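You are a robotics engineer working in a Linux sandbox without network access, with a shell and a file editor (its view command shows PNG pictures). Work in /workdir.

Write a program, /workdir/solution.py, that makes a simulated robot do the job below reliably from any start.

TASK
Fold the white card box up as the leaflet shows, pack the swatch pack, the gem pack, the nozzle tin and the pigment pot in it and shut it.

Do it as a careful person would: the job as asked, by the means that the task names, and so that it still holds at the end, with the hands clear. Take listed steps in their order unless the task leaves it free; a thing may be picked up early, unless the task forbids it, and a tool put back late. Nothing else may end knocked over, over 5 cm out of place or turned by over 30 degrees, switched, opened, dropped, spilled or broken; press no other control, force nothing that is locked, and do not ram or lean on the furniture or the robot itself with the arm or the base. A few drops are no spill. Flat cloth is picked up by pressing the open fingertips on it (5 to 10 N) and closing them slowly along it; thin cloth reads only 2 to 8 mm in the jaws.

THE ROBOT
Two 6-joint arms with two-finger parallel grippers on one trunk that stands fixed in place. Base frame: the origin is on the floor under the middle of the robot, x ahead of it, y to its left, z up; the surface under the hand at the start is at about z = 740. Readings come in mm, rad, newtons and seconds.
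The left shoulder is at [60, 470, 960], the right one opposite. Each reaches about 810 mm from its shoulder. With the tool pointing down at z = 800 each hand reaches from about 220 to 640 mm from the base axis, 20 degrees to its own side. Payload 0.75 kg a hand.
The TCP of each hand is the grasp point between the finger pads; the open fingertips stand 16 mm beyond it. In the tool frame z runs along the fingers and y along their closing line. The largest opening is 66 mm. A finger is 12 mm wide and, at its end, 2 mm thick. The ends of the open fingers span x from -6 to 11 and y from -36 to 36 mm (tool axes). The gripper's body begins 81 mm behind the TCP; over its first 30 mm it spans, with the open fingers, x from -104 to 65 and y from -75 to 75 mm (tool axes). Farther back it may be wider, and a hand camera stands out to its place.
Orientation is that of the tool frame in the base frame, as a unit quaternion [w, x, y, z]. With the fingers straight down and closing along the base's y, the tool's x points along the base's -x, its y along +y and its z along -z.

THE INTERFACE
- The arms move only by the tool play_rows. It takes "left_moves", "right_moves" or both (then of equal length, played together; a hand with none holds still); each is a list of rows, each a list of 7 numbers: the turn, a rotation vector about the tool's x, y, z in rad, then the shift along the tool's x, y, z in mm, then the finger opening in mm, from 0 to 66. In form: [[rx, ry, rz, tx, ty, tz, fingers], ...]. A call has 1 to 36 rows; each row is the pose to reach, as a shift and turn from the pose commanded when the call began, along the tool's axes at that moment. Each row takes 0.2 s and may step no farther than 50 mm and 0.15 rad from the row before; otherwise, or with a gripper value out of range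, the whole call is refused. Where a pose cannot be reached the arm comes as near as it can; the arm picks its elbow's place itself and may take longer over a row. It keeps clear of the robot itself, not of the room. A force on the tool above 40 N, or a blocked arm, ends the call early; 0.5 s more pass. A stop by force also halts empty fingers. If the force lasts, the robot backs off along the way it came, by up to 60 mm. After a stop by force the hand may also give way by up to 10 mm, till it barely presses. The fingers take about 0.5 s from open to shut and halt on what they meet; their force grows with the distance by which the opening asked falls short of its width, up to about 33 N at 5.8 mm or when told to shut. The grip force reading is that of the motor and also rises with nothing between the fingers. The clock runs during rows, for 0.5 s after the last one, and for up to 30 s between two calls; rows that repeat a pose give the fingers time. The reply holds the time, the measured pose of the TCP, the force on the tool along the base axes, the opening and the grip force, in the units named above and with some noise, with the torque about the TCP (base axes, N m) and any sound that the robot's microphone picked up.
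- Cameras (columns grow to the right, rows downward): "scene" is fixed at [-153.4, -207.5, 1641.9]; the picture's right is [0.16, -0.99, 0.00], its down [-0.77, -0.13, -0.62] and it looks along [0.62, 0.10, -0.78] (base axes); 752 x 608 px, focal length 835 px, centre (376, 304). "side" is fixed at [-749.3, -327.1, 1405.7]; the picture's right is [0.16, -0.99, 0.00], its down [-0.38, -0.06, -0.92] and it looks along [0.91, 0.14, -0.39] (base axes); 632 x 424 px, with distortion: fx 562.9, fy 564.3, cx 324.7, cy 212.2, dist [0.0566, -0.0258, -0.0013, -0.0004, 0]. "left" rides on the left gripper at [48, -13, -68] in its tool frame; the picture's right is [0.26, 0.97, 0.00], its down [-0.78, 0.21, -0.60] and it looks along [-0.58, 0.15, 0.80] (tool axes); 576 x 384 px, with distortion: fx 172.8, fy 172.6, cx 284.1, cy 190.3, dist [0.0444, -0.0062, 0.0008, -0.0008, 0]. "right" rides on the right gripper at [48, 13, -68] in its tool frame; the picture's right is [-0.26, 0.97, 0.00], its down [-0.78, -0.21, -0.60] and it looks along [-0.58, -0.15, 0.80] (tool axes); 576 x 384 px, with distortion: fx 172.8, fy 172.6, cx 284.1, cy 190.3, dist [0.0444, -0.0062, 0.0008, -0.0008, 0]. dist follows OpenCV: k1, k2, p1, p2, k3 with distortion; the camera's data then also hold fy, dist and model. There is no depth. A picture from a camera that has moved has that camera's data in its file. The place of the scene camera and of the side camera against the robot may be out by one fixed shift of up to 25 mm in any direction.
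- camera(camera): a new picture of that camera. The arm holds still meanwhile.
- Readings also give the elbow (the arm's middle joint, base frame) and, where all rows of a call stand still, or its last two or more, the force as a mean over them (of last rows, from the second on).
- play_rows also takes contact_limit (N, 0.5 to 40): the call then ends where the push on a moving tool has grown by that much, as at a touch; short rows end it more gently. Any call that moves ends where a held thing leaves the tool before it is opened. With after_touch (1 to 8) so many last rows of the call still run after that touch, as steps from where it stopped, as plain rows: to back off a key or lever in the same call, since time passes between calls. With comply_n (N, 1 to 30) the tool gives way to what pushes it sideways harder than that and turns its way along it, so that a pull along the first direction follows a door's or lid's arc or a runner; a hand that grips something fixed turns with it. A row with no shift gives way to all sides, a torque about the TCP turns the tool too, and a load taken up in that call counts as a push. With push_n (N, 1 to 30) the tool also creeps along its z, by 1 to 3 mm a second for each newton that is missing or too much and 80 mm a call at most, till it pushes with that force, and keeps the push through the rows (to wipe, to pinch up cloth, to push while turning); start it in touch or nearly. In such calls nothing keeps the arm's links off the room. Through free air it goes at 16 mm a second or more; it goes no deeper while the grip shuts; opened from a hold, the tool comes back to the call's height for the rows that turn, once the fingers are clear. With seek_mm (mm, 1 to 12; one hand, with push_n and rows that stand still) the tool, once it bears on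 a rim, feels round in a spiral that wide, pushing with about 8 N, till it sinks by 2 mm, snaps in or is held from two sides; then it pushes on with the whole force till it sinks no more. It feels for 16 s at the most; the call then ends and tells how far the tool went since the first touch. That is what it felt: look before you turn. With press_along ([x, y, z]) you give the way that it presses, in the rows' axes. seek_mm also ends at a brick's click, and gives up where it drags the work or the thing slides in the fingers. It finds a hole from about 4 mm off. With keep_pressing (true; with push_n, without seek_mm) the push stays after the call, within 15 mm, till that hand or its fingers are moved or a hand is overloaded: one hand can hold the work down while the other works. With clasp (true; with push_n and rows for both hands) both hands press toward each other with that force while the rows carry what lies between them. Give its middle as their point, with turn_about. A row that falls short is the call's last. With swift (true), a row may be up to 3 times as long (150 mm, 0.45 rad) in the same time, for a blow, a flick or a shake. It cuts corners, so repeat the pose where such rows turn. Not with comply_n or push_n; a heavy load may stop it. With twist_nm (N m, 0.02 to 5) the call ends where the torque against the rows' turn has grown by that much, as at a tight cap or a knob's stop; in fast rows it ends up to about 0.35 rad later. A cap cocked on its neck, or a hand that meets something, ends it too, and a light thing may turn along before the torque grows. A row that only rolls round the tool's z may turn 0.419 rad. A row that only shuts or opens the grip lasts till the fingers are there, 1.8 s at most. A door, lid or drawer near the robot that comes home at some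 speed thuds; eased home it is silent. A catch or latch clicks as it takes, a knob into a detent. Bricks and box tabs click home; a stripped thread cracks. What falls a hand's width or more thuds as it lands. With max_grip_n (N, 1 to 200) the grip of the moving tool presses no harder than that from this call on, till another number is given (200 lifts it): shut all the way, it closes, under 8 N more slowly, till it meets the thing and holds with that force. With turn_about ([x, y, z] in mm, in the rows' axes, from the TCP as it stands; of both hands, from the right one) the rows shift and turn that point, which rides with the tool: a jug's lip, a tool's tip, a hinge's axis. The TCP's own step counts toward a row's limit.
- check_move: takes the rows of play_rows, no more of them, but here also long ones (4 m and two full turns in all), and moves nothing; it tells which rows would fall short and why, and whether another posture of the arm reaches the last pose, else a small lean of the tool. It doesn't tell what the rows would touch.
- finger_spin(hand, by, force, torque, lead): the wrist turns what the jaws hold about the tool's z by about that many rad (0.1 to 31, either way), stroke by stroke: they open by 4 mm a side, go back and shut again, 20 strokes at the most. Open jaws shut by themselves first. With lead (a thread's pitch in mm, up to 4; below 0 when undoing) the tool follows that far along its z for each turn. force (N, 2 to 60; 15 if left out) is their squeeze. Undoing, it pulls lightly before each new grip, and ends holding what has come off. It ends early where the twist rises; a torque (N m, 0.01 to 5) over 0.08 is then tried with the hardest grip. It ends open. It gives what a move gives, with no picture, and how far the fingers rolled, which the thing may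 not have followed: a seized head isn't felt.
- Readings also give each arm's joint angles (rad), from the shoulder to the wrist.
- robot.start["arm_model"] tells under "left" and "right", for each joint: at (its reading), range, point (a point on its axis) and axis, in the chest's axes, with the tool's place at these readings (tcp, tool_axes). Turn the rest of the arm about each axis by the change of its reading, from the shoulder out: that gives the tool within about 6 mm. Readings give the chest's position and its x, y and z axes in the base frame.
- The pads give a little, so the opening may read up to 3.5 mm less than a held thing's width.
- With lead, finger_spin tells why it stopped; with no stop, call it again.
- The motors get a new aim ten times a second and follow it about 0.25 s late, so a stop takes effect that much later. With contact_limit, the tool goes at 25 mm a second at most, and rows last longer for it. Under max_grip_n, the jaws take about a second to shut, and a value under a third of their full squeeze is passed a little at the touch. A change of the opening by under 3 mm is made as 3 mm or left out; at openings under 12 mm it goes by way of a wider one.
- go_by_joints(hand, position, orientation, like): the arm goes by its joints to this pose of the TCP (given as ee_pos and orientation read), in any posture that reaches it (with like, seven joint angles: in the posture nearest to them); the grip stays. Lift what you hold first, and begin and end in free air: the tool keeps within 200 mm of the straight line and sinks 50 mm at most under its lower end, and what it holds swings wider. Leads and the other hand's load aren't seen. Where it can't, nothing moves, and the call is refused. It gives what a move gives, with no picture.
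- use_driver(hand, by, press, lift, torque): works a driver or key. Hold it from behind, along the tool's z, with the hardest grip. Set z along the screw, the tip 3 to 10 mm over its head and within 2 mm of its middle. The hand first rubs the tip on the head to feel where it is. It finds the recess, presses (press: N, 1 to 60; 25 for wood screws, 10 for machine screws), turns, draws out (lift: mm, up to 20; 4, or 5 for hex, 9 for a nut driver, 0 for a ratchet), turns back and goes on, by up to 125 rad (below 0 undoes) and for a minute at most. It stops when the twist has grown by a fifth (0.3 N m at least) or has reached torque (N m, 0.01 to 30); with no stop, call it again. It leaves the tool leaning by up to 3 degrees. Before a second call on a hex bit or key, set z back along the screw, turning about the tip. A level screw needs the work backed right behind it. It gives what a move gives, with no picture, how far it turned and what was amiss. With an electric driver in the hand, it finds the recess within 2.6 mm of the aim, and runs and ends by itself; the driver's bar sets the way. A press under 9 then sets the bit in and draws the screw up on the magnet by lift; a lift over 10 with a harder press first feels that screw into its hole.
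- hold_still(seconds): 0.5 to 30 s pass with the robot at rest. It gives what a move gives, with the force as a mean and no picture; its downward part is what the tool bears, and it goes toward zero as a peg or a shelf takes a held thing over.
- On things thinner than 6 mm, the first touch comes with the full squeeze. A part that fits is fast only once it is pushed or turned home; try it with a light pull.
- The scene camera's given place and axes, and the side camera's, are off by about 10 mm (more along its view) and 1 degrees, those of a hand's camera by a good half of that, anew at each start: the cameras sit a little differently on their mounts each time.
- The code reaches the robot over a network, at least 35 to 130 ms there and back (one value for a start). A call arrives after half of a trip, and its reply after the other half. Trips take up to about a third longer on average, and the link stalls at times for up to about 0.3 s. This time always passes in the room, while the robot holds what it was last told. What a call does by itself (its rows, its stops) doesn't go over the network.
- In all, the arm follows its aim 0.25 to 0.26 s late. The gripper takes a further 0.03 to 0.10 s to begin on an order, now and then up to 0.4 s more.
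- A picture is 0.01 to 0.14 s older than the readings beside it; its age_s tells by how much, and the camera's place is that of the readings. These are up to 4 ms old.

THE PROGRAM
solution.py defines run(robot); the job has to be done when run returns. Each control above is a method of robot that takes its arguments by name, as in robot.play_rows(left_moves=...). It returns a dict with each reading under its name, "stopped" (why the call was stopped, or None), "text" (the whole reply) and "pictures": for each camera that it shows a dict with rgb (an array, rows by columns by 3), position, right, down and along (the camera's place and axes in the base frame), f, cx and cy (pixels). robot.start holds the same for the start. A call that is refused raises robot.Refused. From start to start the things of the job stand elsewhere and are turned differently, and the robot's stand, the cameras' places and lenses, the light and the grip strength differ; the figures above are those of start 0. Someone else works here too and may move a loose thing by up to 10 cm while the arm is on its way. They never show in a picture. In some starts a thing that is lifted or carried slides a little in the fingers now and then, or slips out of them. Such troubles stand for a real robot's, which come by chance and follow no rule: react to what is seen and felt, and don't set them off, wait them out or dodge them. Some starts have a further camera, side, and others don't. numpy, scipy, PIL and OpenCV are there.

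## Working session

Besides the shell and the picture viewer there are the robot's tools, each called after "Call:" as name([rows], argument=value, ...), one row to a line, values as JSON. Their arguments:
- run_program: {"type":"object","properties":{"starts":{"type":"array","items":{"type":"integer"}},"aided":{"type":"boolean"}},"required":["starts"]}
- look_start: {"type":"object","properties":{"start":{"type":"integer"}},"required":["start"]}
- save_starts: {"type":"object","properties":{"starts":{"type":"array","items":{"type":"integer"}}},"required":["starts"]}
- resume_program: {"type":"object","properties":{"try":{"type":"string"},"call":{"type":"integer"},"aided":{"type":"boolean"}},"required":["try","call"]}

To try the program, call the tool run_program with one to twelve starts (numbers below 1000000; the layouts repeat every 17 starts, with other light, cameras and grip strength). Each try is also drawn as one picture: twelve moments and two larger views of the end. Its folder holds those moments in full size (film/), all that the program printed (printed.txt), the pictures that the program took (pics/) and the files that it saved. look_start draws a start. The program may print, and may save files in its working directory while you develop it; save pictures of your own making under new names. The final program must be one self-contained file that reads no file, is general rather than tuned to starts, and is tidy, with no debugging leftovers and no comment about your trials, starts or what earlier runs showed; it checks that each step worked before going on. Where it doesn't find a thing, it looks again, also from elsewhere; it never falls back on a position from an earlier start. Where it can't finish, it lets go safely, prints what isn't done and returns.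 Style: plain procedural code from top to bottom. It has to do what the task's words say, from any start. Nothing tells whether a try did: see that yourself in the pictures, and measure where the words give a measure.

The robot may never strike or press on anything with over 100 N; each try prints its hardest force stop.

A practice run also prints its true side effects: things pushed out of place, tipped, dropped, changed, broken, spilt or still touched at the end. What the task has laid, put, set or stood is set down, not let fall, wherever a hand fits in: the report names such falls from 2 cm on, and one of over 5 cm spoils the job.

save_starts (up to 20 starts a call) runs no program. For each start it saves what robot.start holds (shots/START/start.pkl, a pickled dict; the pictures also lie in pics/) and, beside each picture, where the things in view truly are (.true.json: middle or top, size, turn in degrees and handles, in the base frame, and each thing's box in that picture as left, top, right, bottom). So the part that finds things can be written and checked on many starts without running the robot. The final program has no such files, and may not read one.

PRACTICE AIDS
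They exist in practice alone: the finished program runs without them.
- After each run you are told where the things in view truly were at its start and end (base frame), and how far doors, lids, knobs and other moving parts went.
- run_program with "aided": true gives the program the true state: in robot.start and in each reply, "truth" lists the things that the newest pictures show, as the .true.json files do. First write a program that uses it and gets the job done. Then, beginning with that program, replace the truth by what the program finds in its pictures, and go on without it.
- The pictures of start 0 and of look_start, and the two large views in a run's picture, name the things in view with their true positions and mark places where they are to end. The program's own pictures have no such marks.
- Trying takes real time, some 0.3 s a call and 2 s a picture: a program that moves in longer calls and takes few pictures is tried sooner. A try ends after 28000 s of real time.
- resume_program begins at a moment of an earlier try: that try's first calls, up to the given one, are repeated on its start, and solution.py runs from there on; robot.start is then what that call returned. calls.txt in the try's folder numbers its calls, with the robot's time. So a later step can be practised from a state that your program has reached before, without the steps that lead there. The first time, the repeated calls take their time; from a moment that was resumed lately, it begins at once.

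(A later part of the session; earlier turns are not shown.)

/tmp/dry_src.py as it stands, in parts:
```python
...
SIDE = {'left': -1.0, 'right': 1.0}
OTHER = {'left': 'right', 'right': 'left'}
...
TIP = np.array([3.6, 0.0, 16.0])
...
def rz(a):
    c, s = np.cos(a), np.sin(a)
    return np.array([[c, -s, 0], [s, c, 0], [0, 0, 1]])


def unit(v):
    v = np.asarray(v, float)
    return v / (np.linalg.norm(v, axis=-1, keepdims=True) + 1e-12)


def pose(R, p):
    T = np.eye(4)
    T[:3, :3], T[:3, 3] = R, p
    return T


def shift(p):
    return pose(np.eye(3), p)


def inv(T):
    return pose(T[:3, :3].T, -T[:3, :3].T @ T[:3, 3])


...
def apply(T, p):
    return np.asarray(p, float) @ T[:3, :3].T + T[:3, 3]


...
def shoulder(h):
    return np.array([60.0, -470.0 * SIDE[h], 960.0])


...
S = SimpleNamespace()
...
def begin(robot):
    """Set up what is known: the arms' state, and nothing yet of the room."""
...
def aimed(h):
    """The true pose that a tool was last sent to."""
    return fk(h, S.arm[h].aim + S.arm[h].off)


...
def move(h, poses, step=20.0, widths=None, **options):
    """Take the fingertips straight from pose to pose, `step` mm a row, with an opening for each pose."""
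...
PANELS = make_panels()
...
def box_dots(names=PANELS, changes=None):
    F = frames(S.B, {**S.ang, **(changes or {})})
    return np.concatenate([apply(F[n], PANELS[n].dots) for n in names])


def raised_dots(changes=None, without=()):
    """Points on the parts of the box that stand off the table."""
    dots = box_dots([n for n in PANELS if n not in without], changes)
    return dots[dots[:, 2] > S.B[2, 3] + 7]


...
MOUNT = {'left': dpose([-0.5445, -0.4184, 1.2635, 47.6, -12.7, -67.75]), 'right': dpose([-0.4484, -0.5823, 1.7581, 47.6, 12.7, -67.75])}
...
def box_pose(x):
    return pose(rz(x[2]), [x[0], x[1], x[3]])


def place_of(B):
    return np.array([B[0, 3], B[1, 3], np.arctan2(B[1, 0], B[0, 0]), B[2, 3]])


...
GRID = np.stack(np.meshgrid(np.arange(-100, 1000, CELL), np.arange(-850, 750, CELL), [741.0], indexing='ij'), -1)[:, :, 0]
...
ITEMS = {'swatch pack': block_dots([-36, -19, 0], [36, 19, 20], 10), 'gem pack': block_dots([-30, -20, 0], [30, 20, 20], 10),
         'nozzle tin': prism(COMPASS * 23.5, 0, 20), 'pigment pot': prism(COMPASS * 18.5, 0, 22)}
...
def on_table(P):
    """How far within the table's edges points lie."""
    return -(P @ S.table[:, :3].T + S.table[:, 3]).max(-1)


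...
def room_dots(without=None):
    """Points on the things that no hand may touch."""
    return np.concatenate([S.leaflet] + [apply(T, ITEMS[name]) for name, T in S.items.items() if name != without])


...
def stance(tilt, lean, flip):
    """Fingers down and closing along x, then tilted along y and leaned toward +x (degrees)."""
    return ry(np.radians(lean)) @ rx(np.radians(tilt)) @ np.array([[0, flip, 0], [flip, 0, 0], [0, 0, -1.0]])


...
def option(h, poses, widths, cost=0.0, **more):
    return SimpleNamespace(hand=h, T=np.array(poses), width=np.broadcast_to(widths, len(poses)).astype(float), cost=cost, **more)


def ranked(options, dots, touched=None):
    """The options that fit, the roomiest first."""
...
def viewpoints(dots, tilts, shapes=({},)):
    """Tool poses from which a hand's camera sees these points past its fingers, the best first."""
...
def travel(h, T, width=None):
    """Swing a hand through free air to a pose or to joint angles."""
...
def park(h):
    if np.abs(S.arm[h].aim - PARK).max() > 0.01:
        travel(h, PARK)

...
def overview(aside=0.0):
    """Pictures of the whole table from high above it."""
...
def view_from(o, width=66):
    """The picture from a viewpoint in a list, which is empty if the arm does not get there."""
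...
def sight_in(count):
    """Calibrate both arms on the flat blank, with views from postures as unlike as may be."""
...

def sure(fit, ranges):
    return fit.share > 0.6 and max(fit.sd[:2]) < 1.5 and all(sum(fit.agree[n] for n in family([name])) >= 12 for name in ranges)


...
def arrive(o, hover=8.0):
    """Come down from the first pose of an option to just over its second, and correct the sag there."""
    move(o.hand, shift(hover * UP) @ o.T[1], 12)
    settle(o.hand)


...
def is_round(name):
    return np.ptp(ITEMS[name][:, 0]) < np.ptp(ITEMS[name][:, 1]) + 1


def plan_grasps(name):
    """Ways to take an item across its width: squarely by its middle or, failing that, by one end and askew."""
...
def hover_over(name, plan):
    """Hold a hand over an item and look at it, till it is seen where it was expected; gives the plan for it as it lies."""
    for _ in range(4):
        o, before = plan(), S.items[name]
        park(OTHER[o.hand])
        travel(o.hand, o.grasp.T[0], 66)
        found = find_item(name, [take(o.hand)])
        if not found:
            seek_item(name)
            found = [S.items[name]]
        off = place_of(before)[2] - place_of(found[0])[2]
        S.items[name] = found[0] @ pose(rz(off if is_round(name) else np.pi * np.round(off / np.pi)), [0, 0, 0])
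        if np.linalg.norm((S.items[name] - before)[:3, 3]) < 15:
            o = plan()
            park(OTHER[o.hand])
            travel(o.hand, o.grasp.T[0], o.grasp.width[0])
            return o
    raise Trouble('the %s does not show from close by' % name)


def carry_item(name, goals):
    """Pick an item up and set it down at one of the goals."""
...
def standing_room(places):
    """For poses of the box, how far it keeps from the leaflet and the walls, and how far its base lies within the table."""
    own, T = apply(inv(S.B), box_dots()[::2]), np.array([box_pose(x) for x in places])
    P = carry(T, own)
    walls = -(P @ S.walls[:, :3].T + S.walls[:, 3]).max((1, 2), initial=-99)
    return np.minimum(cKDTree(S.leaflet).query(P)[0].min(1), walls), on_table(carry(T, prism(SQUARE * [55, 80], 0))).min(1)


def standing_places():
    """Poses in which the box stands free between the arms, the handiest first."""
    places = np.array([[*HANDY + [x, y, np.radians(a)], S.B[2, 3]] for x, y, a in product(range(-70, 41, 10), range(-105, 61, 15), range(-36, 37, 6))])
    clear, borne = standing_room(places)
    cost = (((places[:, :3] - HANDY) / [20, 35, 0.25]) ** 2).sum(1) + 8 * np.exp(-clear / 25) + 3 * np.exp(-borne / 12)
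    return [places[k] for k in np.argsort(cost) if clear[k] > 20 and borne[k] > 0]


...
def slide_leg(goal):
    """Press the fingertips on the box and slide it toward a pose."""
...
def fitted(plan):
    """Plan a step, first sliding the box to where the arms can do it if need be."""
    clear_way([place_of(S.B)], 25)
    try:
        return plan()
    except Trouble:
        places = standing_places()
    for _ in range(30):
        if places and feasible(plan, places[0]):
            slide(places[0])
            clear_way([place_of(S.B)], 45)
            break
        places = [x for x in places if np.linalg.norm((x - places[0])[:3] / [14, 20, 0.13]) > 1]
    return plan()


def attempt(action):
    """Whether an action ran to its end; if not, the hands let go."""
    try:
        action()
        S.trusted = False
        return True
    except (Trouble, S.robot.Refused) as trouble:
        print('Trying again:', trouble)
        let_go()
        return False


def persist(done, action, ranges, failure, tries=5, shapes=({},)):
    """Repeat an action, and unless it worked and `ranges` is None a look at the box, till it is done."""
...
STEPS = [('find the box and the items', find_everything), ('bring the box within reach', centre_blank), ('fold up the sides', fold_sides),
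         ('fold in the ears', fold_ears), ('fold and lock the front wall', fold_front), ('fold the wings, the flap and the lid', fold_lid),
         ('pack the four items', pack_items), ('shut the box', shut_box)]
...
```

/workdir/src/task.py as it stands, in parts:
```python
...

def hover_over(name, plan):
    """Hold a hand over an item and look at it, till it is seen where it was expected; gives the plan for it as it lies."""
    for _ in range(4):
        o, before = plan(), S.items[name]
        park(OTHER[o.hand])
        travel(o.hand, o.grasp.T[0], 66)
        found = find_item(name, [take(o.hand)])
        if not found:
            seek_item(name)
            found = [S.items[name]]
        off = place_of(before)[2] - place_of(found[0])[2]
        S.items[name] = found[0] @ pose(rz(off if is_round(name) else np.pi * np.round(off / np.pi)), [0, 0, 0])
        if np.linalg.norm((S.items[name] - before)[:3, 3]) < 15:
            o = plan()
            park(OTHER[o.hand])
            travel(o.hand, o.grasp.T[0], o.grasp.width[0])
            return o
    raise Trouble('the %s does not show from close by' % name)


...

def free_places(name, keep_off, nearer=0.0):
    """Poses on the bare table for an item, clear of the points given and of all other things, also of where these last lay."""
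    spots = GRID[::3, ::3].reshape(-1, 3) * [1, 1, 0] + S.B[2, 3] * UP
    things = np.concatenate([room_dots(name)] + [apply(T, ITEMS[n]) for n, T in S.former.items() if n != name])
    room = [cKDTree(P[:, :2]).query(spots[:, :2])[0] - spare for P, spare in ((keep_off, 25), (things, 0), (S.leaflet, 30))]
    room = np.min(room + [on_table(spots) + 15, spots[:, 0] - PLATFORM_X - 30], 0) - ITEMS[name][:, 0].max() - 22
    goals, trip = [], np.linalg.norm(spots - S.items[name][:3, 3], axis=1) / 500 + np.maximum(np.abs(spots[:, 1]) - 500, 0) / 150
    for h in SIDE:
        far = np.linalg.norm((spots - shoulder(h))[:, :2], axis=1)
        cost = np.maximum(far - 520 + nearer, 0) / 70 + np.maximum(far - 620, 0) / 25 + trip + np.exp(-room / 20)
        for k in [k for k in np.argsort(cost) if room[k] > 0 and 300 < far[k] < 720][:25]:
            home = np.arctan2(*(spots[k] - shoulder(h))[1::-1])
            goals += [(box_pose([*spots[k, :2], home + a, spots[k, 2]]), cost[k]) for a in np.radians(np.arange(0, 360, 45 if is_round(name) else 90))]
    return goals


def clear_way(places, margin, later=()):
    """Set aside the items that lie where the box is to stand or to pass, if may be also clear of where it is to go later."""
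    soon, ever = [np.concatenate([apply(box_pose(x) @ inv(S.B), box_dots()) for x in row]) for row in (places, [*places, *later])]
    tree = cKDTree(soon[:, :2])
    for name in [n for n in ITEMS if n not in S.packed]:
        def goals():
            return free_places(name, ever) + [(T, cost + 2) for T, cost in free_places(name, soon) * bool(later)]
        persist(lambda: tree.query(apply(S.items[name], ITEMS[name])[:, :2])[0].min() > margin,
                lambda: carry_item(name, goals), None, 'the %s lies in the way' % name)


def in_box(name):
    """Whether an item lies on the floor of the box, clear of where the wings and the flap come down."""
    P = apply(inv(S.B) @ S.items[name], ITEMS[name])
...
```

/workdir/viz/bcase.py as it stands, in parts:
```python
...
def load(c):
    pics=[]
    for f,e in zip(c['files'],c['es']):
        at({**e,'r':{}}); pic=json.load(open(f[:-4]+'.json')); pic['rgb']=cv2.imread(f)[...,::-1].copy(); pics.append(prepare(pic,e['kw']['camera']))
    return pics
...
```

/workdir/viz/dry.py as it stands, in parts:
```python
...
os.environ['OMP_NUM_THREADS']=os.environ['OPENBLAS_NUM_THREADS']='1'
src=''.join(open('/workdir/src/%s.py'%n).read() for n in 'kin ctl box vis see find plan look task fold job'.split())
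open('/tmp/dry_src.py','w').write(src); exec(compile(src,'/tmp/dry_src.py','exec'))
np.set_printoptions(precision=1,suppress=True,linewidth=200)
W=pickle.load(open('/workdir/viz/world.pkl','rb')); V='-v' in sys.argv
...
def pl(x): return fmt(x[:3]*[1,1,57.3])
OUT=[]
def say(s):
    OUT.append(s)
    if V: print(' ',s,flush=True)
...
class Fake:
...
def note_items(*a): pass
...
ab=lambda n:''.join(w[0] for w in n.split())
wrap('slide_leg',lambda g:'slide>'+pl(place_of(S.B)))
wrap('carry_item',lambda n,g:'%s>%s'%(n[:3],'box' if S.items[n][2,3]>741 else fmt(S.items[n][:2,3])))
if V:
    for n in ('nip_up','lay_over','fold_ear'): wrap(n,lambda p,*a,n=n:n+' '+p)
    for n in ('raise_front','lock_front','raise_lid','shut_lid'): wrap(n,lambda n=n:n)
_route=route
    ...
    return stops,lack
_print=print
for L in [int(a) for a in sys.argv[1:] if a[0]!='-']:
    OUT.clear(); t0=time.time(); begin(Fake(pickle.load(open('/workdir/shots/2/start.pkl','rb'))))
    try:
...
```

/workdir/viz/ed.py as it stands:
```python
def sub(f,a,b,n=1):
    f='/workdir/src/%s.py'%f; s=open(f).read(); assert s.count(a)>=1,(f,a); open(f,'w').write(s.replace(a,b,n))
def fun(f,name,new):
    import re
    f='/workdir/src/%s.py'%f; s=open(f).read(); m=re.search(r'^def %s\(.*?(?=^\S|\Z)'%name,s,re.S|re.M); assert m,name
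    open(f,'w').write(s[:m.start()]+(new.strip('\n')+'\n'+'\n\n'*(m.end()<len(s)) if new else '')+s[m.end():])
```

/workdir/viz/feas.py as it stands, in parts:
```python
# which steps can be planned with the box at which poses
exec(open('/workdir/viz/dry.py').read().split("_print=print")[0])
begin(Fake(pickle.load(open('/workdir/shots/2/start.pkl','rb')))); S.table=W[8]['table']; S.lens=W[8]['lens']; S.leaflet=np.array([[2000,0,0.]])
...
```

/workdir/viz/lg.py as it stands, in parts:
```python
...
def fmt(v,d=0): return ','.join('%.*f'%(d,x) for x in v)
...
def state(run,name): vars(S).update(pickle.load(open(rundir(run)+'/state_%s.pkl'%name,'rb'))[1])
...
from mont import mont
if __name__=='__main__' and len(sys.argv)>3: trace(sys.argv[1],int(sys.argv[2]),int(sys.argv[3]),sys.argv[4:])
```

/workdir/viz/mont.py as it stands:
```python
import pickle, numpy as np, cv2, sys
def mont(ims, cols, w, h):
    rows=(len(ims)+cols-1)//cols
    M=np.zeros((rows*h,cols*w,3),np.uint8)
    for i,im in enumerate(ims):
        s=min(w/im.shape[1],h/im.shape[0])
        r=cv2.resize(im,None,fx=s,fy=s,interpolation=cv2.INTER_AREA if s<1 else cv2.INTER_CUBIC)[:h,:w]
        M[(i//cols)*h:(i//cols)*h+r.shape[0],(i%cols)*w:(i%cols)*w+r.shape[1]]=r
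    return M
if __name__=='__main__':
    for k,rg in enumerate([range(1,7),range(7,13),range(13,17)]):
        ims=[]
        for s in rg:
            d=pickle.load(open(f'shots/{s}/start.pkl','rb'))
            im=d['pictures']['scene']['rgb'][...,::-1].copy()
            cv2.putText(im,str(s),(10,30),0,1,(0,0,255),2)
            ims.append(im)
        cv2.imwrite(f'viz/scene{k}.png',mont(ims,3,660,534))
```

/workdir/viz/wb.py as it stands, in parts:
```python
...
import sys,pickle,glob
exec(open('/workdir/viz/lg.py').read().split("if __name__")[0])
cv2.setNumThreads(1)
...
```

```bash
cd /workdir && cat > /tmp/e.py <<'EOF'
exec(open('/workdir/viz/ed.py').read())
sub('task',"""        places = standing_places()
    for _ in range(30):""","""        places = [place_of(S.B)] + standing_places()
    for _ in range(30):""")
sub('look',"""def sure(fit""",'''def study(name):
    """Look at an item from as near as a hand gets."""
    for o in viewpoints(apply(S.items[name], ITEMS[name]), (15, 30, 45))[:1]:
        note_items(view_from(o), [name])


def sure(fit''')
sub('task',"""    for _ in range(4):
        o, before = plan(), S.items[name]
""","""    for _ in range(4):
        try:
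            o = plan()
        except Trouble:
            study(name)
            o = plan()
        before = S.items[name]
""")
EOF
python3 /tmp/e.py
cat > viz/stress.py <<'EOF'
# dry run on made-up layouts with noisy estimates.  usage: stress.py [-v] seeds...
import sys
seeds=[int(a) for a in sys.argv[1:] if a[0]!='-']
exec(open('/workdir/viz/dry.py').read().split('_print=print')[0])
def made_up(seed):
    rng=np.random.default_rng(seed); L=seed%17; w=copy.deepcopy(W[L])
    cls=lambda w:round(np.degrees(np.arctan2(w['table'][0,1],w['table'][0,0]))/45)%2
    pool=[T[:2,3] for k in range(17) if cls(W[k])==cls(w) for T in W[k]['items'].values()]
    c=w['B'][:3,3].copy(); D=shift(c+[rng.uniform(-15,25),rng.uniform(-35,35),0])@pose(rz(np.radians(rng.uniform(-5,5))),[0,0,0])@shift(-c)
    w['table']=w['table']@inv(D); w['walls']=w['walls']@inv(D); w['leaflet']=apply(D,w['leaflet']); B0=D@w['B']
    S.table,S.walls,S.leaflet,S.B=w['table'],w['walls'],w['leaflet'],B0
    for _ in range(200):
        x=place_of(B0)+[rng.uniform(-20,25),rng.uniform(-30,30),np.radians(rng.uniform(-15,15)),0]
        clear,borne=standing_room([x,place_of(B0)])
        if clear[0]>min(25,clear[1]) and borne[0]>min(5,borne[1]): break
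    S.B=w['B']=box_pose(x); tree=cKDTree(box_dots()[:,:2]); items={}
    for n in ITEMS:
        while True:
            p=pool[rng.integers(len(pool))]+rng.normal(0,35,2); P=np.r_[p,x[3]]
            r=min(np.linalg.norm(p-shoulder(h)[:2]) for h in SIDE)
            if 215<r<705 and p[0]>238 and on_table(P)>38 and tree.query(p)[0]>ITEMS[n][:,0].max()+28 and cKDTree(S.leaflet[:,:2]).query(p)[0]>85 and all(np.linalg.norm(p-T[:2,3])>72 for T in items.values()): break
        items[n]=box_pose([*p,rng.uniform(-np.pi,np.pi),x[3]])
    w['items']=items
    return w
def jitter(T,mm,deg):
    c=T[:3,3]; return shift(c+[*RNG.normal(0,mm,2),0])@pose(rz(np.radians(RNG.normal(0,deg))),[0,0,0])@shift(-c)@T
def take(cam): S.robot.t+=2; return dict(cam=cam,eye=aimed(cam)[:3,3],C=aimed(cam))
def find_item(name,pics,floor=0):
    out=[]
    for p in pics:
        v=TRUE[name][:3,3]-apply(p['C'],MOUNT[p['cam']][:3,3]); d=np.linalg.norm(v)
        if d<300 or floor or (unit(v)@p['C'][:3,2]>0.93) or RNG.random()<0.3: out.append((d,jitter(TRUE[name],0.005*d,0.007*d)))
    return [T for d,T in sorted(out,key=lambda o:o[0])]
exec(re.search(r'^def note_items.*?(?=^\S)',src,re.S|re.M)[0] if (re:=__import__('re')) else '')
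def see_box(pics,B,angles,ranges):
    D=jitter(B,*NOISE[0])@inv(B); NOISE[0]=(0.3,0.1)
    for n in S.packed: TRUE[n]=D@TRUE[n]
    return SimpleNamespace(B=D@B,angles=dict(angles),share=1,sd=np.zeros(3),agree=dict.fromkeys(PANELS,99),count=dict.fromkeys(PANELS,99))
def after(name,f):
    g=globals()[name]
    def h(*a,**k): r=g(*a,**k); f(*a); return r
    globals()[name]=h
def noisy(*v): return lambda *a: NOISE.__setitem__(0,v)
after('slide_leg',noisy(3.5,1.2)); after('nip_up',noisy(3,0.5)); after('lay_over',noisy(4,0.5)); after('fold_ear',noisy(1.5,0.5)); after('lock_front',noisy(3,1)); after('raise_lid',noisy(2,0.5))
after('carry_item',lambda n,g: TRUE.__setitem__(n,jitter(S.items[n],1.5,2)))
after('study',lambda n: say('study'))
if 'turn_item' in globals(): after('turn_item',lambda n: say('TURN'))
def survey(aside):
    w=copy.deepcopy(WORLD); S.pics=overview(aside); S.B,S.table,S.walls,S.leaflet,S.lens=w['B'],w['table'],w['walls'],w['leaflet'],w['lens']
    S.mounts={}; S.views=[]; S.places=[place_of(S.B)]; sight_in(3); S.items={n:jitter(T,2.5,3) for n,T in w['items'].items()}
_print=print
def print(*a): say('<'+' '.join(map(str,a)).replace('Trying again: ','')[:60]+'>')
START=pickle.load(open('/workdir/shots/2/start.pkl','rb'))
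for seed in seeds:
    OUT.clear(); t0=time.time(); begin(Fake(START)); WORLD=made_up(seed); begin(Fake(START)); TRUE=copy.deepcopy(WORLD['items']); RNG=np.random.default_rng(seed); NOISE=[(0,0)]; res='ok'
    try:
        for k,(what,step) in enumerate(STEPS):
            say('|%d'%(k+1)); step()
    except Exception as e:
        res='FAIL'; say('FAIL '+(str(e) if isinstance(e,(Trouble,Stuck)) else repr(e)[:150]+' '+' < '.join('%s:%d'%(f.name,f.lineno) for f in traceback.extract_tb(e.__traceback__)[::-1] if 'dry_src' in f.filename)))
        pickle.dump((0,{k:v for k,v in vars(S).items() if k!='robot'}),open('/workdir/runs/stress/state_%d.pkl'%seed,'wb'))
    short=[o for k,o in enumerate(OUT) if k==0 or o!=OUT[k-1]]
    _print('%s S%d L%d %s cpu %.0f:'%(res,seed,seed%17,pl(place_of(WORLD['B'])),time.time()-t0),'' if V else ' '.join(short),flush=True)
EOF
mkdir -p runs/stress; (python3 viz/stress.py 1000 1002 1004 > /tmp/sa.txt 2>&1 &) ; python3 viz/stress.py 1001 1003 1005 2>&1 | cut -c1-700; sleep 10; cut -c1-700 /tmp/sa.txt
```

```text
FAIL S1001 L15 372,-105,57 cpu 31: |1 |2 swa>500,326 pig>356,302 slide>402,5,92 |3 |4 |5 |6 |7 swa>box gem>box noz>476,422 FAIL the nozzle tin is not in the box
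FAIL S1003 L0 378,-156,47 cpu 27: |1 |2 gem>548,278 noz>596,182 slide>402,5,92 |3 slide>402,20,91 |4 |5 |6 |7 swa>box gem>box noz>box noz>500,254 FAIL the nozzle tin is not in the box
FAIL S1005 L2 330,34,108 cpu 25: |1 |2 slide>392,-10,98 |3 |4 |5 |6 |7 swa>box gem>box noz>box pig>box |8 <no two postures fit to shut the lid> slide>402,5,-153 <no way fits to slide the box> FAIL the box does not slide into place
FAIL S1000 L14 337,-111,69 cpu 29: |1 |2 gem>332,-658 noz>548,254 slide>402,5,86 |3 slide>402,-10,80 |4 |5 |6 slide>402,5,86 |7 swa>476,158 FAIL the swatch pack is not in the box
FAIL S1002 L16 434,-89,89 cpu 26: |1 |2 swa>404,422 noz>476,302 slide>402,5,92 |3 |4 |5 |6 |7 swa>box gem>box gem>404,422 <the left hand cannot reach [419. -74. 821.]> gem>404,422 FAIL the gem pack is not in the box
FAIL S1004 L1 277,-143,39 cpu 30: |1 |2 gem>572,254 noz>644,326 pig>596,-154 slide>352,-45,39 swa>644,206 slide>402,20,86 |3 slide>402,5,80 |4 |5 |6 |7 swa>476,158 swa>box swa>476,182 FAIL the swatch pack is not in the box
```

```bash
cd /workdir && python3 - <<'EOF'
s=open('viz/stress.py').read()
s=s.replace("c=T[:3,3]; return shift(c+[*RNG.normal(0,mm,2),0])@pose(rz(np.radians(RNG.normal(0,deg))),[0,0,0])@shift(-c)@T","return box_pose(place_of(T)+[*RNG.normal(0,mm,2),np.radians(RNG.normal(0,deg)),0])")
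s=s.replace("    D=jitter(B,*NOISE[0])@inv(B); NOISE[0]=(0.3,0.1)\n","    if NOISE[0]: NOW[0]=jitter(B,*NOISE[0]); NOISE[0]=None; TRUE.update({n:NOW[0]@inv(B)@TRUE[n] for n in S.packed})\n    if NOW[0] is None or np.abs(NOW[0]-B).max()>25: NOW[0]=B\n")
s=s.replace("    for n in S.packed: TRUE[n]=D@TRUE[n]\n","").replace("B=D@B,","B=jitter(NOW[0],0.3,0.1),").replace("NOISE=[(0,0)];","NOISE=[(0,0)]; NOW=[None];")
s=s.replace("short=[o for k,o in enumerate(OUT) if k==0 or o!=OUT[k-1]]","short=[k+('x%d'%n if n>1 else '') for k,g in __import__('itertools').groupby(OUT) for n in [len(list(g))]]")
s=s.replace("after('study'","_sl=slide_leg\ndef slide_leg(goal):\n    B=S.B; _sl(goal); TRUE.update({n:S.B@inv(B)@TRUE[n] for n in S.packed})\nafter('study'")
open('viz/stress.py','w').write(s)
EOF
(python3 viz/stress.py $(seq 1000 2 1032) > /tmp/sa.txt 2>&1 &) ; python3 viz/stress.py $(seq 1001 2 1033) > /tmp/sb.txt 2>&1; sleep 20; cat /tmp/sa.txt /tmp/sb.txt | cut -c1-420
```

```text
ok S1000 L14 337,-111,69 cpu 33: |1 |2 gem>332,-658 noz>548,254 slide>402,5,86 |3 slide>402,5,80 |4 |5 |6 |7 study <no posture fits to carry the swatch pack>x2 study <no posture fits to carry the swatch pack> study <no posture fits to carry the swatch pack> study swa>452,158 swa>box gem>box noz>box pig>box |8
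ok S1002 L16 434,-89,89 cpu 25: |1 |2 swa>404,422 noz>476,302 slide>402,5,92 |3 |4 |5 |6 |7 swa>box gem>box noz>box pig>box |8
ok S1004 L1 277,-143,39 cpu 27: |1 |2 gem>572,254 noz>644,326 pig>596,-154 slide>352,-45,39 swa>644,206 slide>402,20,86 |3 slide>402,5,80 |4 |5 |6 |7 swa>box gem>box noz>box pig>box |8
ok S1006 L3 367,-30,50 cpu 22: |1 |2 slide>402,5,92 |3 |4 |5 |6 |7 swa>box gem>box noz>box pig>box |8
ok S1008 L5 477,-56,95 cpu 27: |1 |2 gem>548,326 noz>308,278 pig>428,302 slide>402,5,92 |3 slide>402,20,92 |4 |5 |6 |7 swa>box gem>box noz>box pig>box |8
ok S1010 L7 441,-108,105 cpu 25: |1 |2 gem>404,326 pig>548,302 slide>402,5,92 |3 |4 |5 |6 |7 swa>box gem>box noz>box pig>box |8
ok S1012 L9 336,-11,123 cpu 26: |1 |2 gem>404,446 slide>402,5,86 |3 slide>392,20,92x2 |4 |5 |6 |7 swa>404,230 swa>box gem>box noz>box pig>box |8
ok S1014 L11 394,-44,116 cpu 24: |1 |2 pig>548,422 slide>402,5,92 |3 |4 |5 |6 |7 swa>box gem>box noz>box pig>box |8
ok S1016 L13 418,-52,89 cpu 26: |1 |2 gem>380,326 noz>404,446 slide>402,5,92 |3 slide>402,20,90 pig>572,470 |4 |5 |6 |7 swa>box gem>box noz>box pig>box |8
ok S1018 L15 369,-47,78 cpu 25: |1 |2 pig>548,302 slide>402,5,92 |3 slide>392,5,92 |4 |5 |6 |7 swa>box gem>box noz>box pig>box |8
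FAIL S1020 L0 396,-194,34 cpu 30: |1 |2 swa>572,230 noz>620,302 pig>284,-682 slide>402,-10,92 |3 slide>402,-10,98 |4 |5 |6 |7 swa>box study <no posture fits to carry the gem pack> study <no posture fits to carry the gem pack> study <no posture fits to carry the gem pack> study <no posture fits to carry the gem pack> study <no posture fits to carry the gem pack> study <no posture fits to carry the gem pack> FAIL the g
ok S1022 L2 327,14,104 cpu 25: |1 |2 pig>452,470 slide>392,-10,98 |3 |4 |5 |6 |7 swa>box gem>box noz>box pig>box |8
ok S1024 L4 322,-188,62 cpu 26: |1 |2 swa>308,-730 gem>644,206 noz>644,278 slide>412,-25,98 |3 slide>412,-40,92 |4 |5 |6 |7 swa>box gem>box noz>box pig>box |8
ok S1026 L6 317,-143,110 cpu 26: |1 |2 swa>476,350 noz>572,470 slide>402,5,92 |3 pig>548,278 slide>402,5,98 |4 |5 |6 |7 swa>box gem>box noz>box pig>box |8
ok S1028 L8 457,-14,93 cpu 23: |1 |2 pig>404,446 slide>402,5,93 |3 |4 |5 |6 |7 swa>box gem>box noz>box pig>box |8
FAIL S1030 L10 293,-184,30 cpu 5: |1 |2 gem>620,38 pig>380,-442 slide>365,-80,30 study <no posture fits to carry the gem pack> study <no posture fits to carry the gem pack> study <no posture fits to carry the gem pack> study <no posture fits to carry the gem pack> study <no posture fits to carry the gem pack> FAIL the gem pack lies in the way
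ok S1032 L12 318,-316,29 cpu 27: |1 |2 pig>620,-226 slide>368,-124,29 gem>500,278 slide>402,5,92 |3 slide>402,-10,86 |4 |5 |6 |7 swa>356,-394 swa>box gem>box noz>box pig>box |8
ok S1001 L15 372,-105,57 cpu 25: |1 |2 swa>500,326 pig>356,302 slide>402,5,92 |3 |4 |5 |6 |7 swa>box gem>box noz>box pig>box |8
ok S1003 L0 378,-156,47 cpu 23: |1 |2 gem>548,278 noz>596,182 slide>402,5,92 |3 |4 |5 |6 |7 swa>box gem>box noz>box pig>452,182 pig>box |8
ok S1005 L2 330,34,108 cpu 22: |1 |2 slide>392,-10,98 |3 |4 |5 |6 |7 swa>box gem>box noz>box pig>box |8
ok S1007 L4 281,-152,90 cpu 25: |1 |2 gem>572,254 slide>402,-10,90 |3 slide>402,5,98 |4 |5 |6 |7 swa>644,326 swa>box gem>box noz>box pig>500,206 pig>box |8
ok S1009 L6 324,-147,112 cpu 25: |1 |2 pig>380,422 slide>402,5,92 |3 swa>500,350 slide>402,5,98 |4 |5 |6 |7 swa>box gem>box noz>box pig>box |8
ok S1011 L8 431,-45,86 cpu 25: |1 |2 noz>548,302 slide>402,5,92 |3 slide>402,5,98 |4 |5 |6 |7 swa>box gem>box noz>box pig>box |8
FAIL S1013 L10 310,-197,15 cpu 6: |1 |2 swa>524,158 gem>380,-442 slide>371,-94,15 study <no posture fits to carry the swatch pack> study <no posture fits to carry the swatch pack> study <no posture fits to carry the swatch pack> study <no posture fits to carry the swatch pack> study <no posture fits to carry the swatch pack> FAIL the swatch pack lies in the way
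ok S1015 L12 281,-285,24 cpu 30: |1 |2 swa>500,278 gem>572,230 pig>428,182 slide>354,-111,24 noz>500,182 pig>428,230 slide>378,-49,59 noz>620,158 pig>620,86 slide>402,5,92 |3 |4 |5 |6 |7 swa>box gem>box noz>box pig>404,182 pig>box |8
ok S1017 L14 371,-99,78 cpu 24: |1 |2 noz>548,302 pig>500,254 slide>402,5,86 |3 |4 |5 |6 |7 swa>box gem>452,158 gem>box noz>box pig>box |8
ok S1019 L16 447,-94,91 cpu 23: |1 |2 noz>380,470 slide>402,5,91 |3 |4 |5 |6 |7 swa>box gem>box noz>box pig>box |8
ok S1021 L1 280,-173,51 cpu 33: |1 |2 swa>548,326 noz>332,-610 pig>548,254 slide>353,-57,51 slide>402,20,86 |3 slide>402,5,80 |4 |5 |6 slide>402,20,86 |7 swa>box gem>box noz>box pig>box |8
ok S1023 L3 390,-7,54 cpu 21: |1 |2 slide>402,5,92 |3 |4 |5 |6 |7 swa>box gem>box noz>box pig>box |8
ok S1025 L5 496,-54,106 cpu 26: |1 |2 swa>380,326 pig>524,302 slide>402,5,92 |3 |4 |5 |6 |7 swa>box gem>404,230 gem>box noz>box pig>box |8
ok S1027 L7 436,-133,100 cpu 23: |1 |2 slide>402,5,92 |3 |4 |5 |6 |7 swa>box gem>box noz>box pig>box |8
ok S1029 L9 327,-15,116 cpu 27: |1 |2 swa>476,350 pig>356,398 slide>402,5,92 |3 |4 |5 |6 |7 swa>box gem>452,326 gem>box noz>box pig>box |8
ok S1031 L11 360,-36,111 cpu 26: |1 |2 gem>356,326 pig>428,422 slide>402,5,92 |3 slide>402,20,92 |4 |5 |6 |7 swa>308,230 swa>box gem>box noz>box pig>box |8
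ok S1033 L13 444,-14,107 cpu 25: |1 |2 pig>572,422 slide>412,5,92 |3 slide>402,20,98 |4 |5 |6 |7 swa>box gem>box noz>box pig>box |8
```

```bash
cd /workdir && cat > viz/sview.py <<'EOF'
# top view of a stress failure: sview.py seeds...
exec(open('/workdir/viz/lg.py').read().replace("__name__=='__main__'","False"))
ims=[]
for seed in sys.argv[1:]:
    state('stress',seed); im=np.full((440,620,3),255,np.uint8)
    px=lambda p:(int(280-p[1]*0.42),int(400-p[0]*0.42))
    for p in GRID.reshape(-1,3)[on_table(GRID.reshape(-1,3))>0]: cv2.circle(im,px(p),2,(200,225,240),-1)
    for p in S.leaflet: cv2.circle(im,px(p),1,(150,150,150),-1)
    for p in box_dots(): cv2.circle(im,px(p),1,(0,0,0),-1)
    for h in SIDE:
        for r in (600,700): cv2.circle(im,px(shoulder(h)),int(r*.42),(0,180,0),1)
    cv2.line(im,px([186,700]),px([186,-800]),(0,0,0),1)
    for (n,T),c in zip([(n,S.items[n]) for n in ITEMS],((0,120,255),(0,160,0),(120,120,120),(200,0,200))):
        cv2.fillConvexPoly(im,cv2.convexHull(np.array([px(p) for p in apply(T,ITEMS[n])])),c)
        v=min([(T[:3,3]-shoulder(h))[:2] for h in SIDE],key=np.linalg.norm)
        if n not in S.packed: print(seed,n,fmt(T[:2,3]),'r%.0f a%.0f'%(np.linalg.norm(v),np.degrees(place_of(T)[2]-np.arctan2(v[1],v[0]))%180),'grasps',len(plan_grasps(n)))
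    cv2.putText(im,seed,(5,20),0,.7,(0,0,255),2); ims.append(im)
while len(ims)%2: ims.append(ims[0]*0)
cv2.imwrite('/tmp/sv.png',np.vstack([np.hstack(ims[k:k+2]) for k in range(0,len(ims),2)]))
EOF
python3 viz/sview.py 1020 1030 1013; (nohup python3 viz/stress.py $(seq 1034 1100) > /tmp/sc.txt 2>&1 &)
```

```text
1020 gem pack 703,-184 r704 a86 grasps 0
1020 nozzle tin 621,303 r585 a94 grasps 48
1020 pigment pot 280,-678 r303 a51 grasps 114
1030 swatch pack 634,128 r668 a88 grasps 20
1030 gem pack 617,43 r702 a177 grasps 1
1030 nozzle tin 513,156 r552 a55 grasps 182
1030 pigment pot 378,-445 r319 a140 grasps 226
1013 swatch pack 523,157 r559 a88 grasps 24
1013 gem pack 383,-441 r325 a88 grasps 32
1013 nozzle tin 594,59 r674 a23 grasps 18
1013 pigment pot 607,162 r627 a68 grasps 40
```

View /tmp/sv.png

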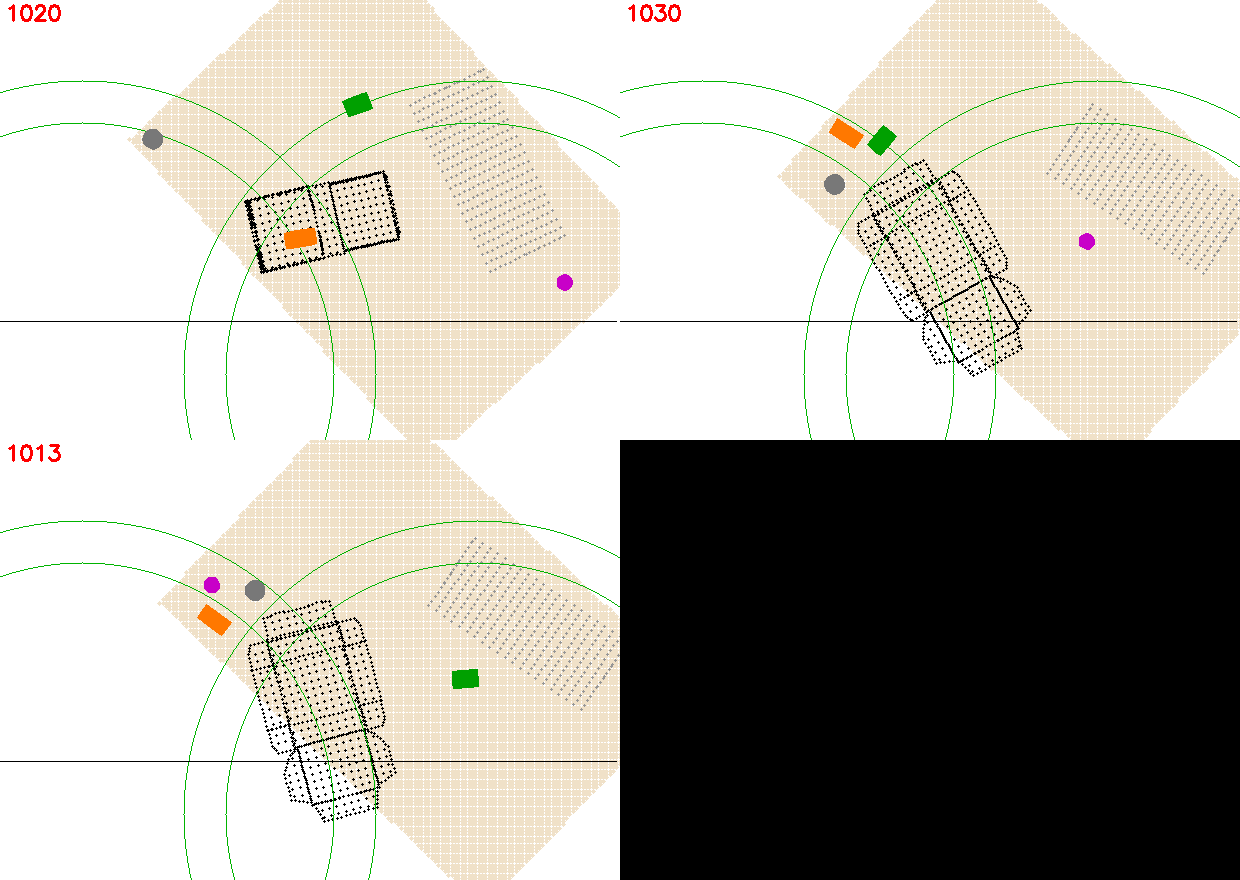

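```bash
cd /workdir; cmp solution.py old/solution_105.py && echo clean; pgrep -f stress.py; wc -l /tmp/sc.txt; grep -v "^ok" /tmp/sc.txt | sed 's/\(study <[^>]*> \)\{2,\}/\1.. /g' | cut -c1-400; grep "^ok.*[<!]" /tmp/sc.txt | cut -c1-400; sed -n 1,97p src/box.py | grep -n "def \|^[A-Z]"; grep -n "def raised_dots" -A10 src/*.py; grep -n "^def move" -A22 src/ctl.py; grep -n "^def settle" -A16 src/ctl.py
```

```text
clean
24900
13 /tmp/sc.txt
ok S1034 L14 388,-123,64 cpu 29: |1 |2 noz>644,254 slide>412,-25,86 |3 slide>412,-25,80 |4 |5 |6 slide>412,-25,86 |7 swa>356,-370 swa>box <no posture fits to carry the gem pack> gem>572,158 gem>box noz>box pig>548,158 pig>box |8
ok S1041 L4 325,-176,81 cpu 28: |1 |2 noz>548,206 pig>596,278 slide>412,-25,98 |3 slide>412,-40,92 slide>412,-40,93 <no posture fits to fold the left side> slide>412,-25,86 |4 |5 |6 |7 swa>476,134 swa>box gem>476,134 gem>box noz>box pig>box |8
4:CARD = 3.0
7:def make_panels():
9:    def whole(half):
48:PANELS = make_panels()
51:def frames(B, angles):
59:def pitch(degrees):
64:def crease_frame(name):
68:def box_dots(names=PANELS, changes=None):
73:def raised_dots(changes=None, without=()):
79:def family(names):
87:def shows_white(eye, X, F):
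src/box.py:73:def raised_dots(changes=None, without=()):
src/box.py-74-    """Points on the parts of the box that stand off the table."""
src/box.py-75-    dots = box_dots([n for n in PANELS if n not in without], changes)
src/box.py-76-    return dots[dots[:, 2] > S.B[2, 3] + 7]
src/box.py-77-
src/box.py-78-
src/box.py-79-def family(names):
src/box.py-80-    """The panels named and all that hang on them."""
src/box.py-81-    out = []
src/box.py-82-    for n, p in PANELS.items():
src/box.py-83-        out += [n] * (n in names or p.parent in out)
138:def move(h, poses, step=20.0, widths=None, **options):
139-    """Take the fingertips straight from pose to pose, `step` mm a row, with an opening for each pose."""
140-    poses = [poses] if np.ndim(poses) == 2 else poses
141-    path, grips, q, A, before = [], [], S.arm[h].aim, aimed(h), S.arm[h].grip
142-    for T, width in zip(poses, np.broadcast_to(before if widths is None else widths, len(poses))):
143-        a, b, w = apply(A, TIP), apply(T, TIP), turn_of(A[:3, :3].T @ T[:3, :3])
144-        n = int(max(np.linalg.norm(b - a) / step, np.linalg.norm(w) / min(0.12, step / 60))) + 1
145-        for f in np.arange(1, n + 1) / n:
146-            R = A[:3, :3] @ turn(w * f)
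147-            q = joints_for(h, pose(R, a + (b - a) * f - R @ TIP), q)
148-            path.append(q)
149-            grips.append(before + (width - before) * f)
150-        A, before = T, width
151-    play({h: path}, {h: grips}, **options)
152-
153-
154-def set_grip(h, width, force=200):
155-    play({h: [S.arm[h].aim]}, {h: width}, max_grip_n=force)
156-
157-
158-def lean(h, force):
159-    """Make a hand that is in touch push with about this force (base frame, N), without sliding."""
160-    S.arm[h].push = np.asarray(force, float)
164:def settle(h, tol=1.5, tries=3):
165-    """In free air: back off a little and come again, allowing for the miss, till the fingertips are where they were sent."""
166-    a = S.arm[h]
167-    for _ in range(tries):
168-        off = miss(h)
169-        if np.hypot(off[0], off[1]) < tol and abs(off[2]) < 3:
170-            return
171-        if np.linalg.norm(off) > 13:
172-            raise Trouble('something is in the way of the %s hand' % h)
173-        a.bias = a.bias + a.q - a.aim
174-        play({h: [a.aim - RUN_UP * np.where(a.way < 0, -1, 1)] * 2 + [a.aim] * 2})
175-
176-
177-def swing(goals, grips=None):
178-    """Move by joints to {hand: q}, or through {hand: [q, ...]}."""
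179-    paths = {}
180-    for h, stops in goals.items():
```

```bash
cd /workdir && cat > /tmp/e.py <<'EOF'
exec(open('/workdir/viz/ed.py').read())
sub('task',"""        try:
            o = plan()
        except Trouble:
            study(name)
            o = plan()
        before = S.items[name]
""","""        o, before = plan_anyhow(name, plan), S.items[name]
""")
sub('task',"def hover_over(name, plan):",'''def turn_item(name):
    """Push one end of a pack that lies crosswise away with the fingertips, so that its other end comes round toward the arm."""
    (half, side, _), at, options = ITEMS[name].max(0), S.items[name], []
    dots = np.concatenate([raised_dots(), room_dots(name)])
    for h, end in product(SIDE, () if is_round(name) else (1, -1)):
        out, pivot = unit((at[:3, 3] - shoulder(h)) * [1, 1, 0]), np.array([-16 * end, 0, 0])
        F = at @ pose(rz(np.pi * (out @ at[:3, 1] < 0)), [0, 0, 0])
        turned = [F @ pose(R, pivot - R @ pivot) for R in map(rz, end * np.linspace(0, 0.7, 4))]
        spots = [apply(T, [end * (half - 9), -side - gap, z]) for T, gap, z in [(F, 17, 75), (F, 17, 9)] + [(T, 4, 9) for T in turned]]
        P = apply(turned[-1], ITEMS[name])
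        if abs(out @ F[:3, 0]) < 0.6 and on_table(P).min() > -10 and cKDTree(dots).query(P)[0].min() > 8:
            turns = [rz(np.arctan2(-out[0], out[1])) @ stance(tilt, 0, flip) for tilt, flip in product((20, 30, 35, 40, 45), (1, -1))]
            options += [option(h, [pose(R, p - R @ TIP) for p in spots], 0, -3 * abs(out @ turned[-1][:3, 0]), goal=turned[-1]) for R in turns]
    for o in ranked(options, dots)[:1]:
        park(OTHER[o.hand])
        travel(o.hand, o.T[0], 0)
        arrive(o)
        move(o.hand, o.T[1:], 3)
        move(o.hand, o.T[[2, 0]], 10)
        S.items[name] = o.goal


def plan_anyhow(name, plan):
    """A plan for an item; where none fits, the item is first looked at from close by and, if that does not help, turned."""
    for remedy in (study, turn_item, study):
        try:
            return plan()
        except Trouble:
            remedy(name)
    return plan()


def hover_over(name, plan):''')
sub('task',"def free_places(name, keep_off, nearer=0.0):\n    \"\"\"Poses on the bare table for an item, clear of the points given and of all other things, also of where these last lay.\"\"\"",
"def free_places(name, keep_off, nearer=0.0, shared=False):\n    \"\"\"Poses on the table for an item, in reach of one hand or of both, clear of the points given and of where other things lie or last lay.\"\"\"")
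sub('task',"""        far = np.linalg.norm((spots - shoulder(h))[:, :2], axis=1)
""","""        far = np.max([np.linalg.norm((spots - shoulder(g))[:, :2], axis=1) for g in (SIDE if shared else [h])], 0)
""")
fun('task','clear_way','''
def clear_way(places, margin, later=()):
    """Set aside the items that lie where the box is to stand or to pass, if may be also clear of where it is to go later.
    A hand that has no room for an item passes it on to the other by way of the flat card."""
    soon, ever = [np.concatenate([apply(box_pose(x) @ inv(S.B), box_dots()) for x in row]) for row in (places, [*places, *later])]
    tree = cKDTree(soon[:, :2])
    for name in [n for n in ITEMS if n not in S.packed]:
        def goals():
            choices = (free_places(name, ever), free_places(name, soon) * bool(later), free_places(name, np.r_[raised_dots(), S.leaflet], shared=True))
            return [(T, cost + more) for choice, more in zip(choices, (0, 2, 7)) for T, cost in choice]
        persist(lambda: tree.query(apply(S.items[name], ITEMS[name])[:, :2])[0].min() > margin,
                lambda: carry_item(name, goals), None, 'the %s lies in the way' % name)
''')
s=open('/workdir/viz/stress.py').read()
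s=s.replace("if 'turn_item' in globals(): after('turn_item',lambda n: say('TURN'))","""_turn=turn_item
def turn_item(n):
    T=S.items[n]; _turn(n)
    if S.items[n] is not T: say('TURN'); TRUE[n]=jitter(S.items[n]@inv(T)@TRUE[n],3,5)""")
open('/workdir/viz/stress.py','w').write(s)
EOF
python3 /tmp/e.py; python3 viz/stress.py 1020 1030 1013 1000 2>&1 | cut -c1-600
```

```text
ok S1020 L0 396,-194,34 cpu 35: |1 |2 swa>572,230 noz>620,302 pig>284,-682 slide>402,-10,92[8s] |3 slide>402,-10,98 |4 |5 |6 |7 swa>box study TURN gem>356,-370 gem>box noz>box pig>box |8
ok S1030 L10 293,-184,30 cpu 30: |1 |2 gem>356,-10 gem>380,-442 pig>620,-274 slide>365,-80,30 noz>548,230 slide>412,-10,86 |3 |4 |5 |6 |7 swa>572,134 swa>box gem>box noz>box pig>box |8
ok S1013 L10 310,-197,15 cpu 31: |1 |2 swa>524,158 gem>380,-442 slide>371,-94,15 swa>380,-10 swa>644,-274 noz>572,230 slide>390,-56,54 slide>412,-25,92 |3 slide>412,-40,86 |4 |5 |6 |7 swa>box gem>box noz>500,134 noz>box pig>box |8
ok S1000 L14 337,-111,69 cpu 35: |1 |2 gem>332,-658 noz>548,254 slide>402,5,86 |3 slide>402,5,80 |4 |5 |6 |7 study <no posture fits to carry the swatch pack>x2 study TURN swa>476,182 swa>box gem>box noz>box pig>box |8
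```

```bash
cd /workdir; pkill -f stress.py; sleep 1; wc -l /tmp/sc.txt; grep -v "^ok" /tmp/sc.txt | sed 's/\(study <[^>]*> \)\{2,\}/\1.. /g' | cut -c1-400; mkdir -p /tmp/oldsrc && sed 's#/workdir/src/#/workdir/old/src16b/#; s#/tmp/dry_src.py#/tmp/dry_src_old.py#g' viz/dry.py > /tmp/oldsrc/dry.py; (python3 /tmp/oldsrc/dry.py $(seq 0 16) > /tmp/d_old.txt 2>&1 &); python3 viz/dry.py $(seq 0 16) > /tmp/d_new.txt 2>&1; sleep 5; diff <(sed 's/cpu [0-9]*//; s/\[[0-9]*s\]//g' /tmp/d_old.txt) <(sed 's/cpu [0-9]*//; s/\[[0-9]*s\]//g' /tmp/d_new.txt) | cut -c1-400; wc -l /tmp/d_old.txt /tmp/d_new.txt; grep -c FAIL /tmp/d_new.txt
```

```text
67 /tmp/sc.txt
FAIL S1047 L10 306,-168,12 cpu 30: |1 |2 swa>596,206 gem>620,-250 noz>500,158 slide>370,-82,12 noz>644,134 pig>572,134 slide>388,-53,50 pig>644,62 slide>412,-25,86 |3 |4 |5 |6 |7 swa>box gem>box noz>500,134x6 FAIL the nozzle tin is not in the box
FAIL S1066 L12 284,-275,30 cpu 7: |1 |2 pig>548,254 slide>355,-107,30 noz>500,182 slide>376,-53,62 study <no posture fits to carry the swatch pack> .. FAIL the swatch pack lies in the way
FAIL S1092 L4 314,-184,64 cpu 26: |1 |2 swa>620,254 noz>620,-226 slide>412,-25,92 |3 |4 |5 |6 |7 swa>box study <no posture fits to carry the gem pack> .. FAIL the gem pack is not in the box
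FAIL S1094 L6 377,-201,100 cpu 28: |1 |2 noz>548,302 slide>402,5,92 |3 slide>402,5,98 |4 |5 |6 |7 study <no posture fits to carry the swatch pack> .. FAIL the swatch pack is not in the box
  17 /tmp/d_old.txt
  17 /tmp/d_new.txt
  34 total
0
```

```bash
cd /workdir && (nohup python3 viz/stress.py $(seq 1101 1220) > /tmp/sd.txt 2>&1 &); python3 viz/stress.py 1047 1066 1092 1094 2>&1 | sed 's/\(study <[^>]*> \)\{2,\}/\1.. /g' | cut -c1-500; python3 viz/sview.py 1047 1066 1092 1094
```

```text
ok S1047 L10 306,-168,12 cpu 33: |1 |2 swa>596,206 gem>620,-250 noz>500,158 slide>370,-82,12 noz>644,134 pig>572,134 slide>388,-53,50 pig>356,-10 pig>644,-322 slide>412,-25,86 |3 |4 |5 |6 |7 swa>box gem>box noz>524,158 noz>box pig>box |8
ok S1066 L12 284,-275,30 cpu 29: |1 |2 pig>548,254 slide>355,-107,30 noz>500,182 slide>376,-53,62 swa>332,-10 swa>620,-202 noz>596,206 slide>402,5,92 |3 |4 |5 |6 |7 swa>box gem>box noz>box pig>box |8
ok S1092 L4 314,-184,64 cpu 28: |1 |2 swa>620,254 noz>620,-226 slide>412,-25,92 |3 |4 |5 |6 |7 swa>box study TURN gem>356,-418 gem>box noz>box pig>box |8
ok S1094 L6 377,-201,100 cpu 28: |1 |2 noz>548,302 slide>402,5,92 |3 slide>402,5,98 |4 |5 |6 |7 study TURN swa>332,206 swa>box gem>box noz>box pig>box |8
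1047 nozzle tin 500,134 r554 a90 grasps 204
1047 pigment pot 644,67 r710 a32 grasps 4
1066 swatch pack 589,121 r634 a150 grasps 10
1066 gem pack 664,139 r689 a3 grasps 2
1066 nozzle tin 496,180 r524 a47 grasps 240
1066 pigment pot 548,258 r532 a47 grasps 168
1092 gem pack 692,-218 r680 a85 grasps 0
1092 nozzle tin 625,-226 r615 a138 grasps 66
1092 pigment pot 570,199 r577 a58 grasps 162
1094 swatch pack 627,72 r693 a89 grasps 0
1094 gem pack 409,310 r384 a86 grasps 32
1094 nozzle tin 554,312 r518 a43 grasps 238
1094 pigment pot 450,433 r392 a66 grasps 246
```

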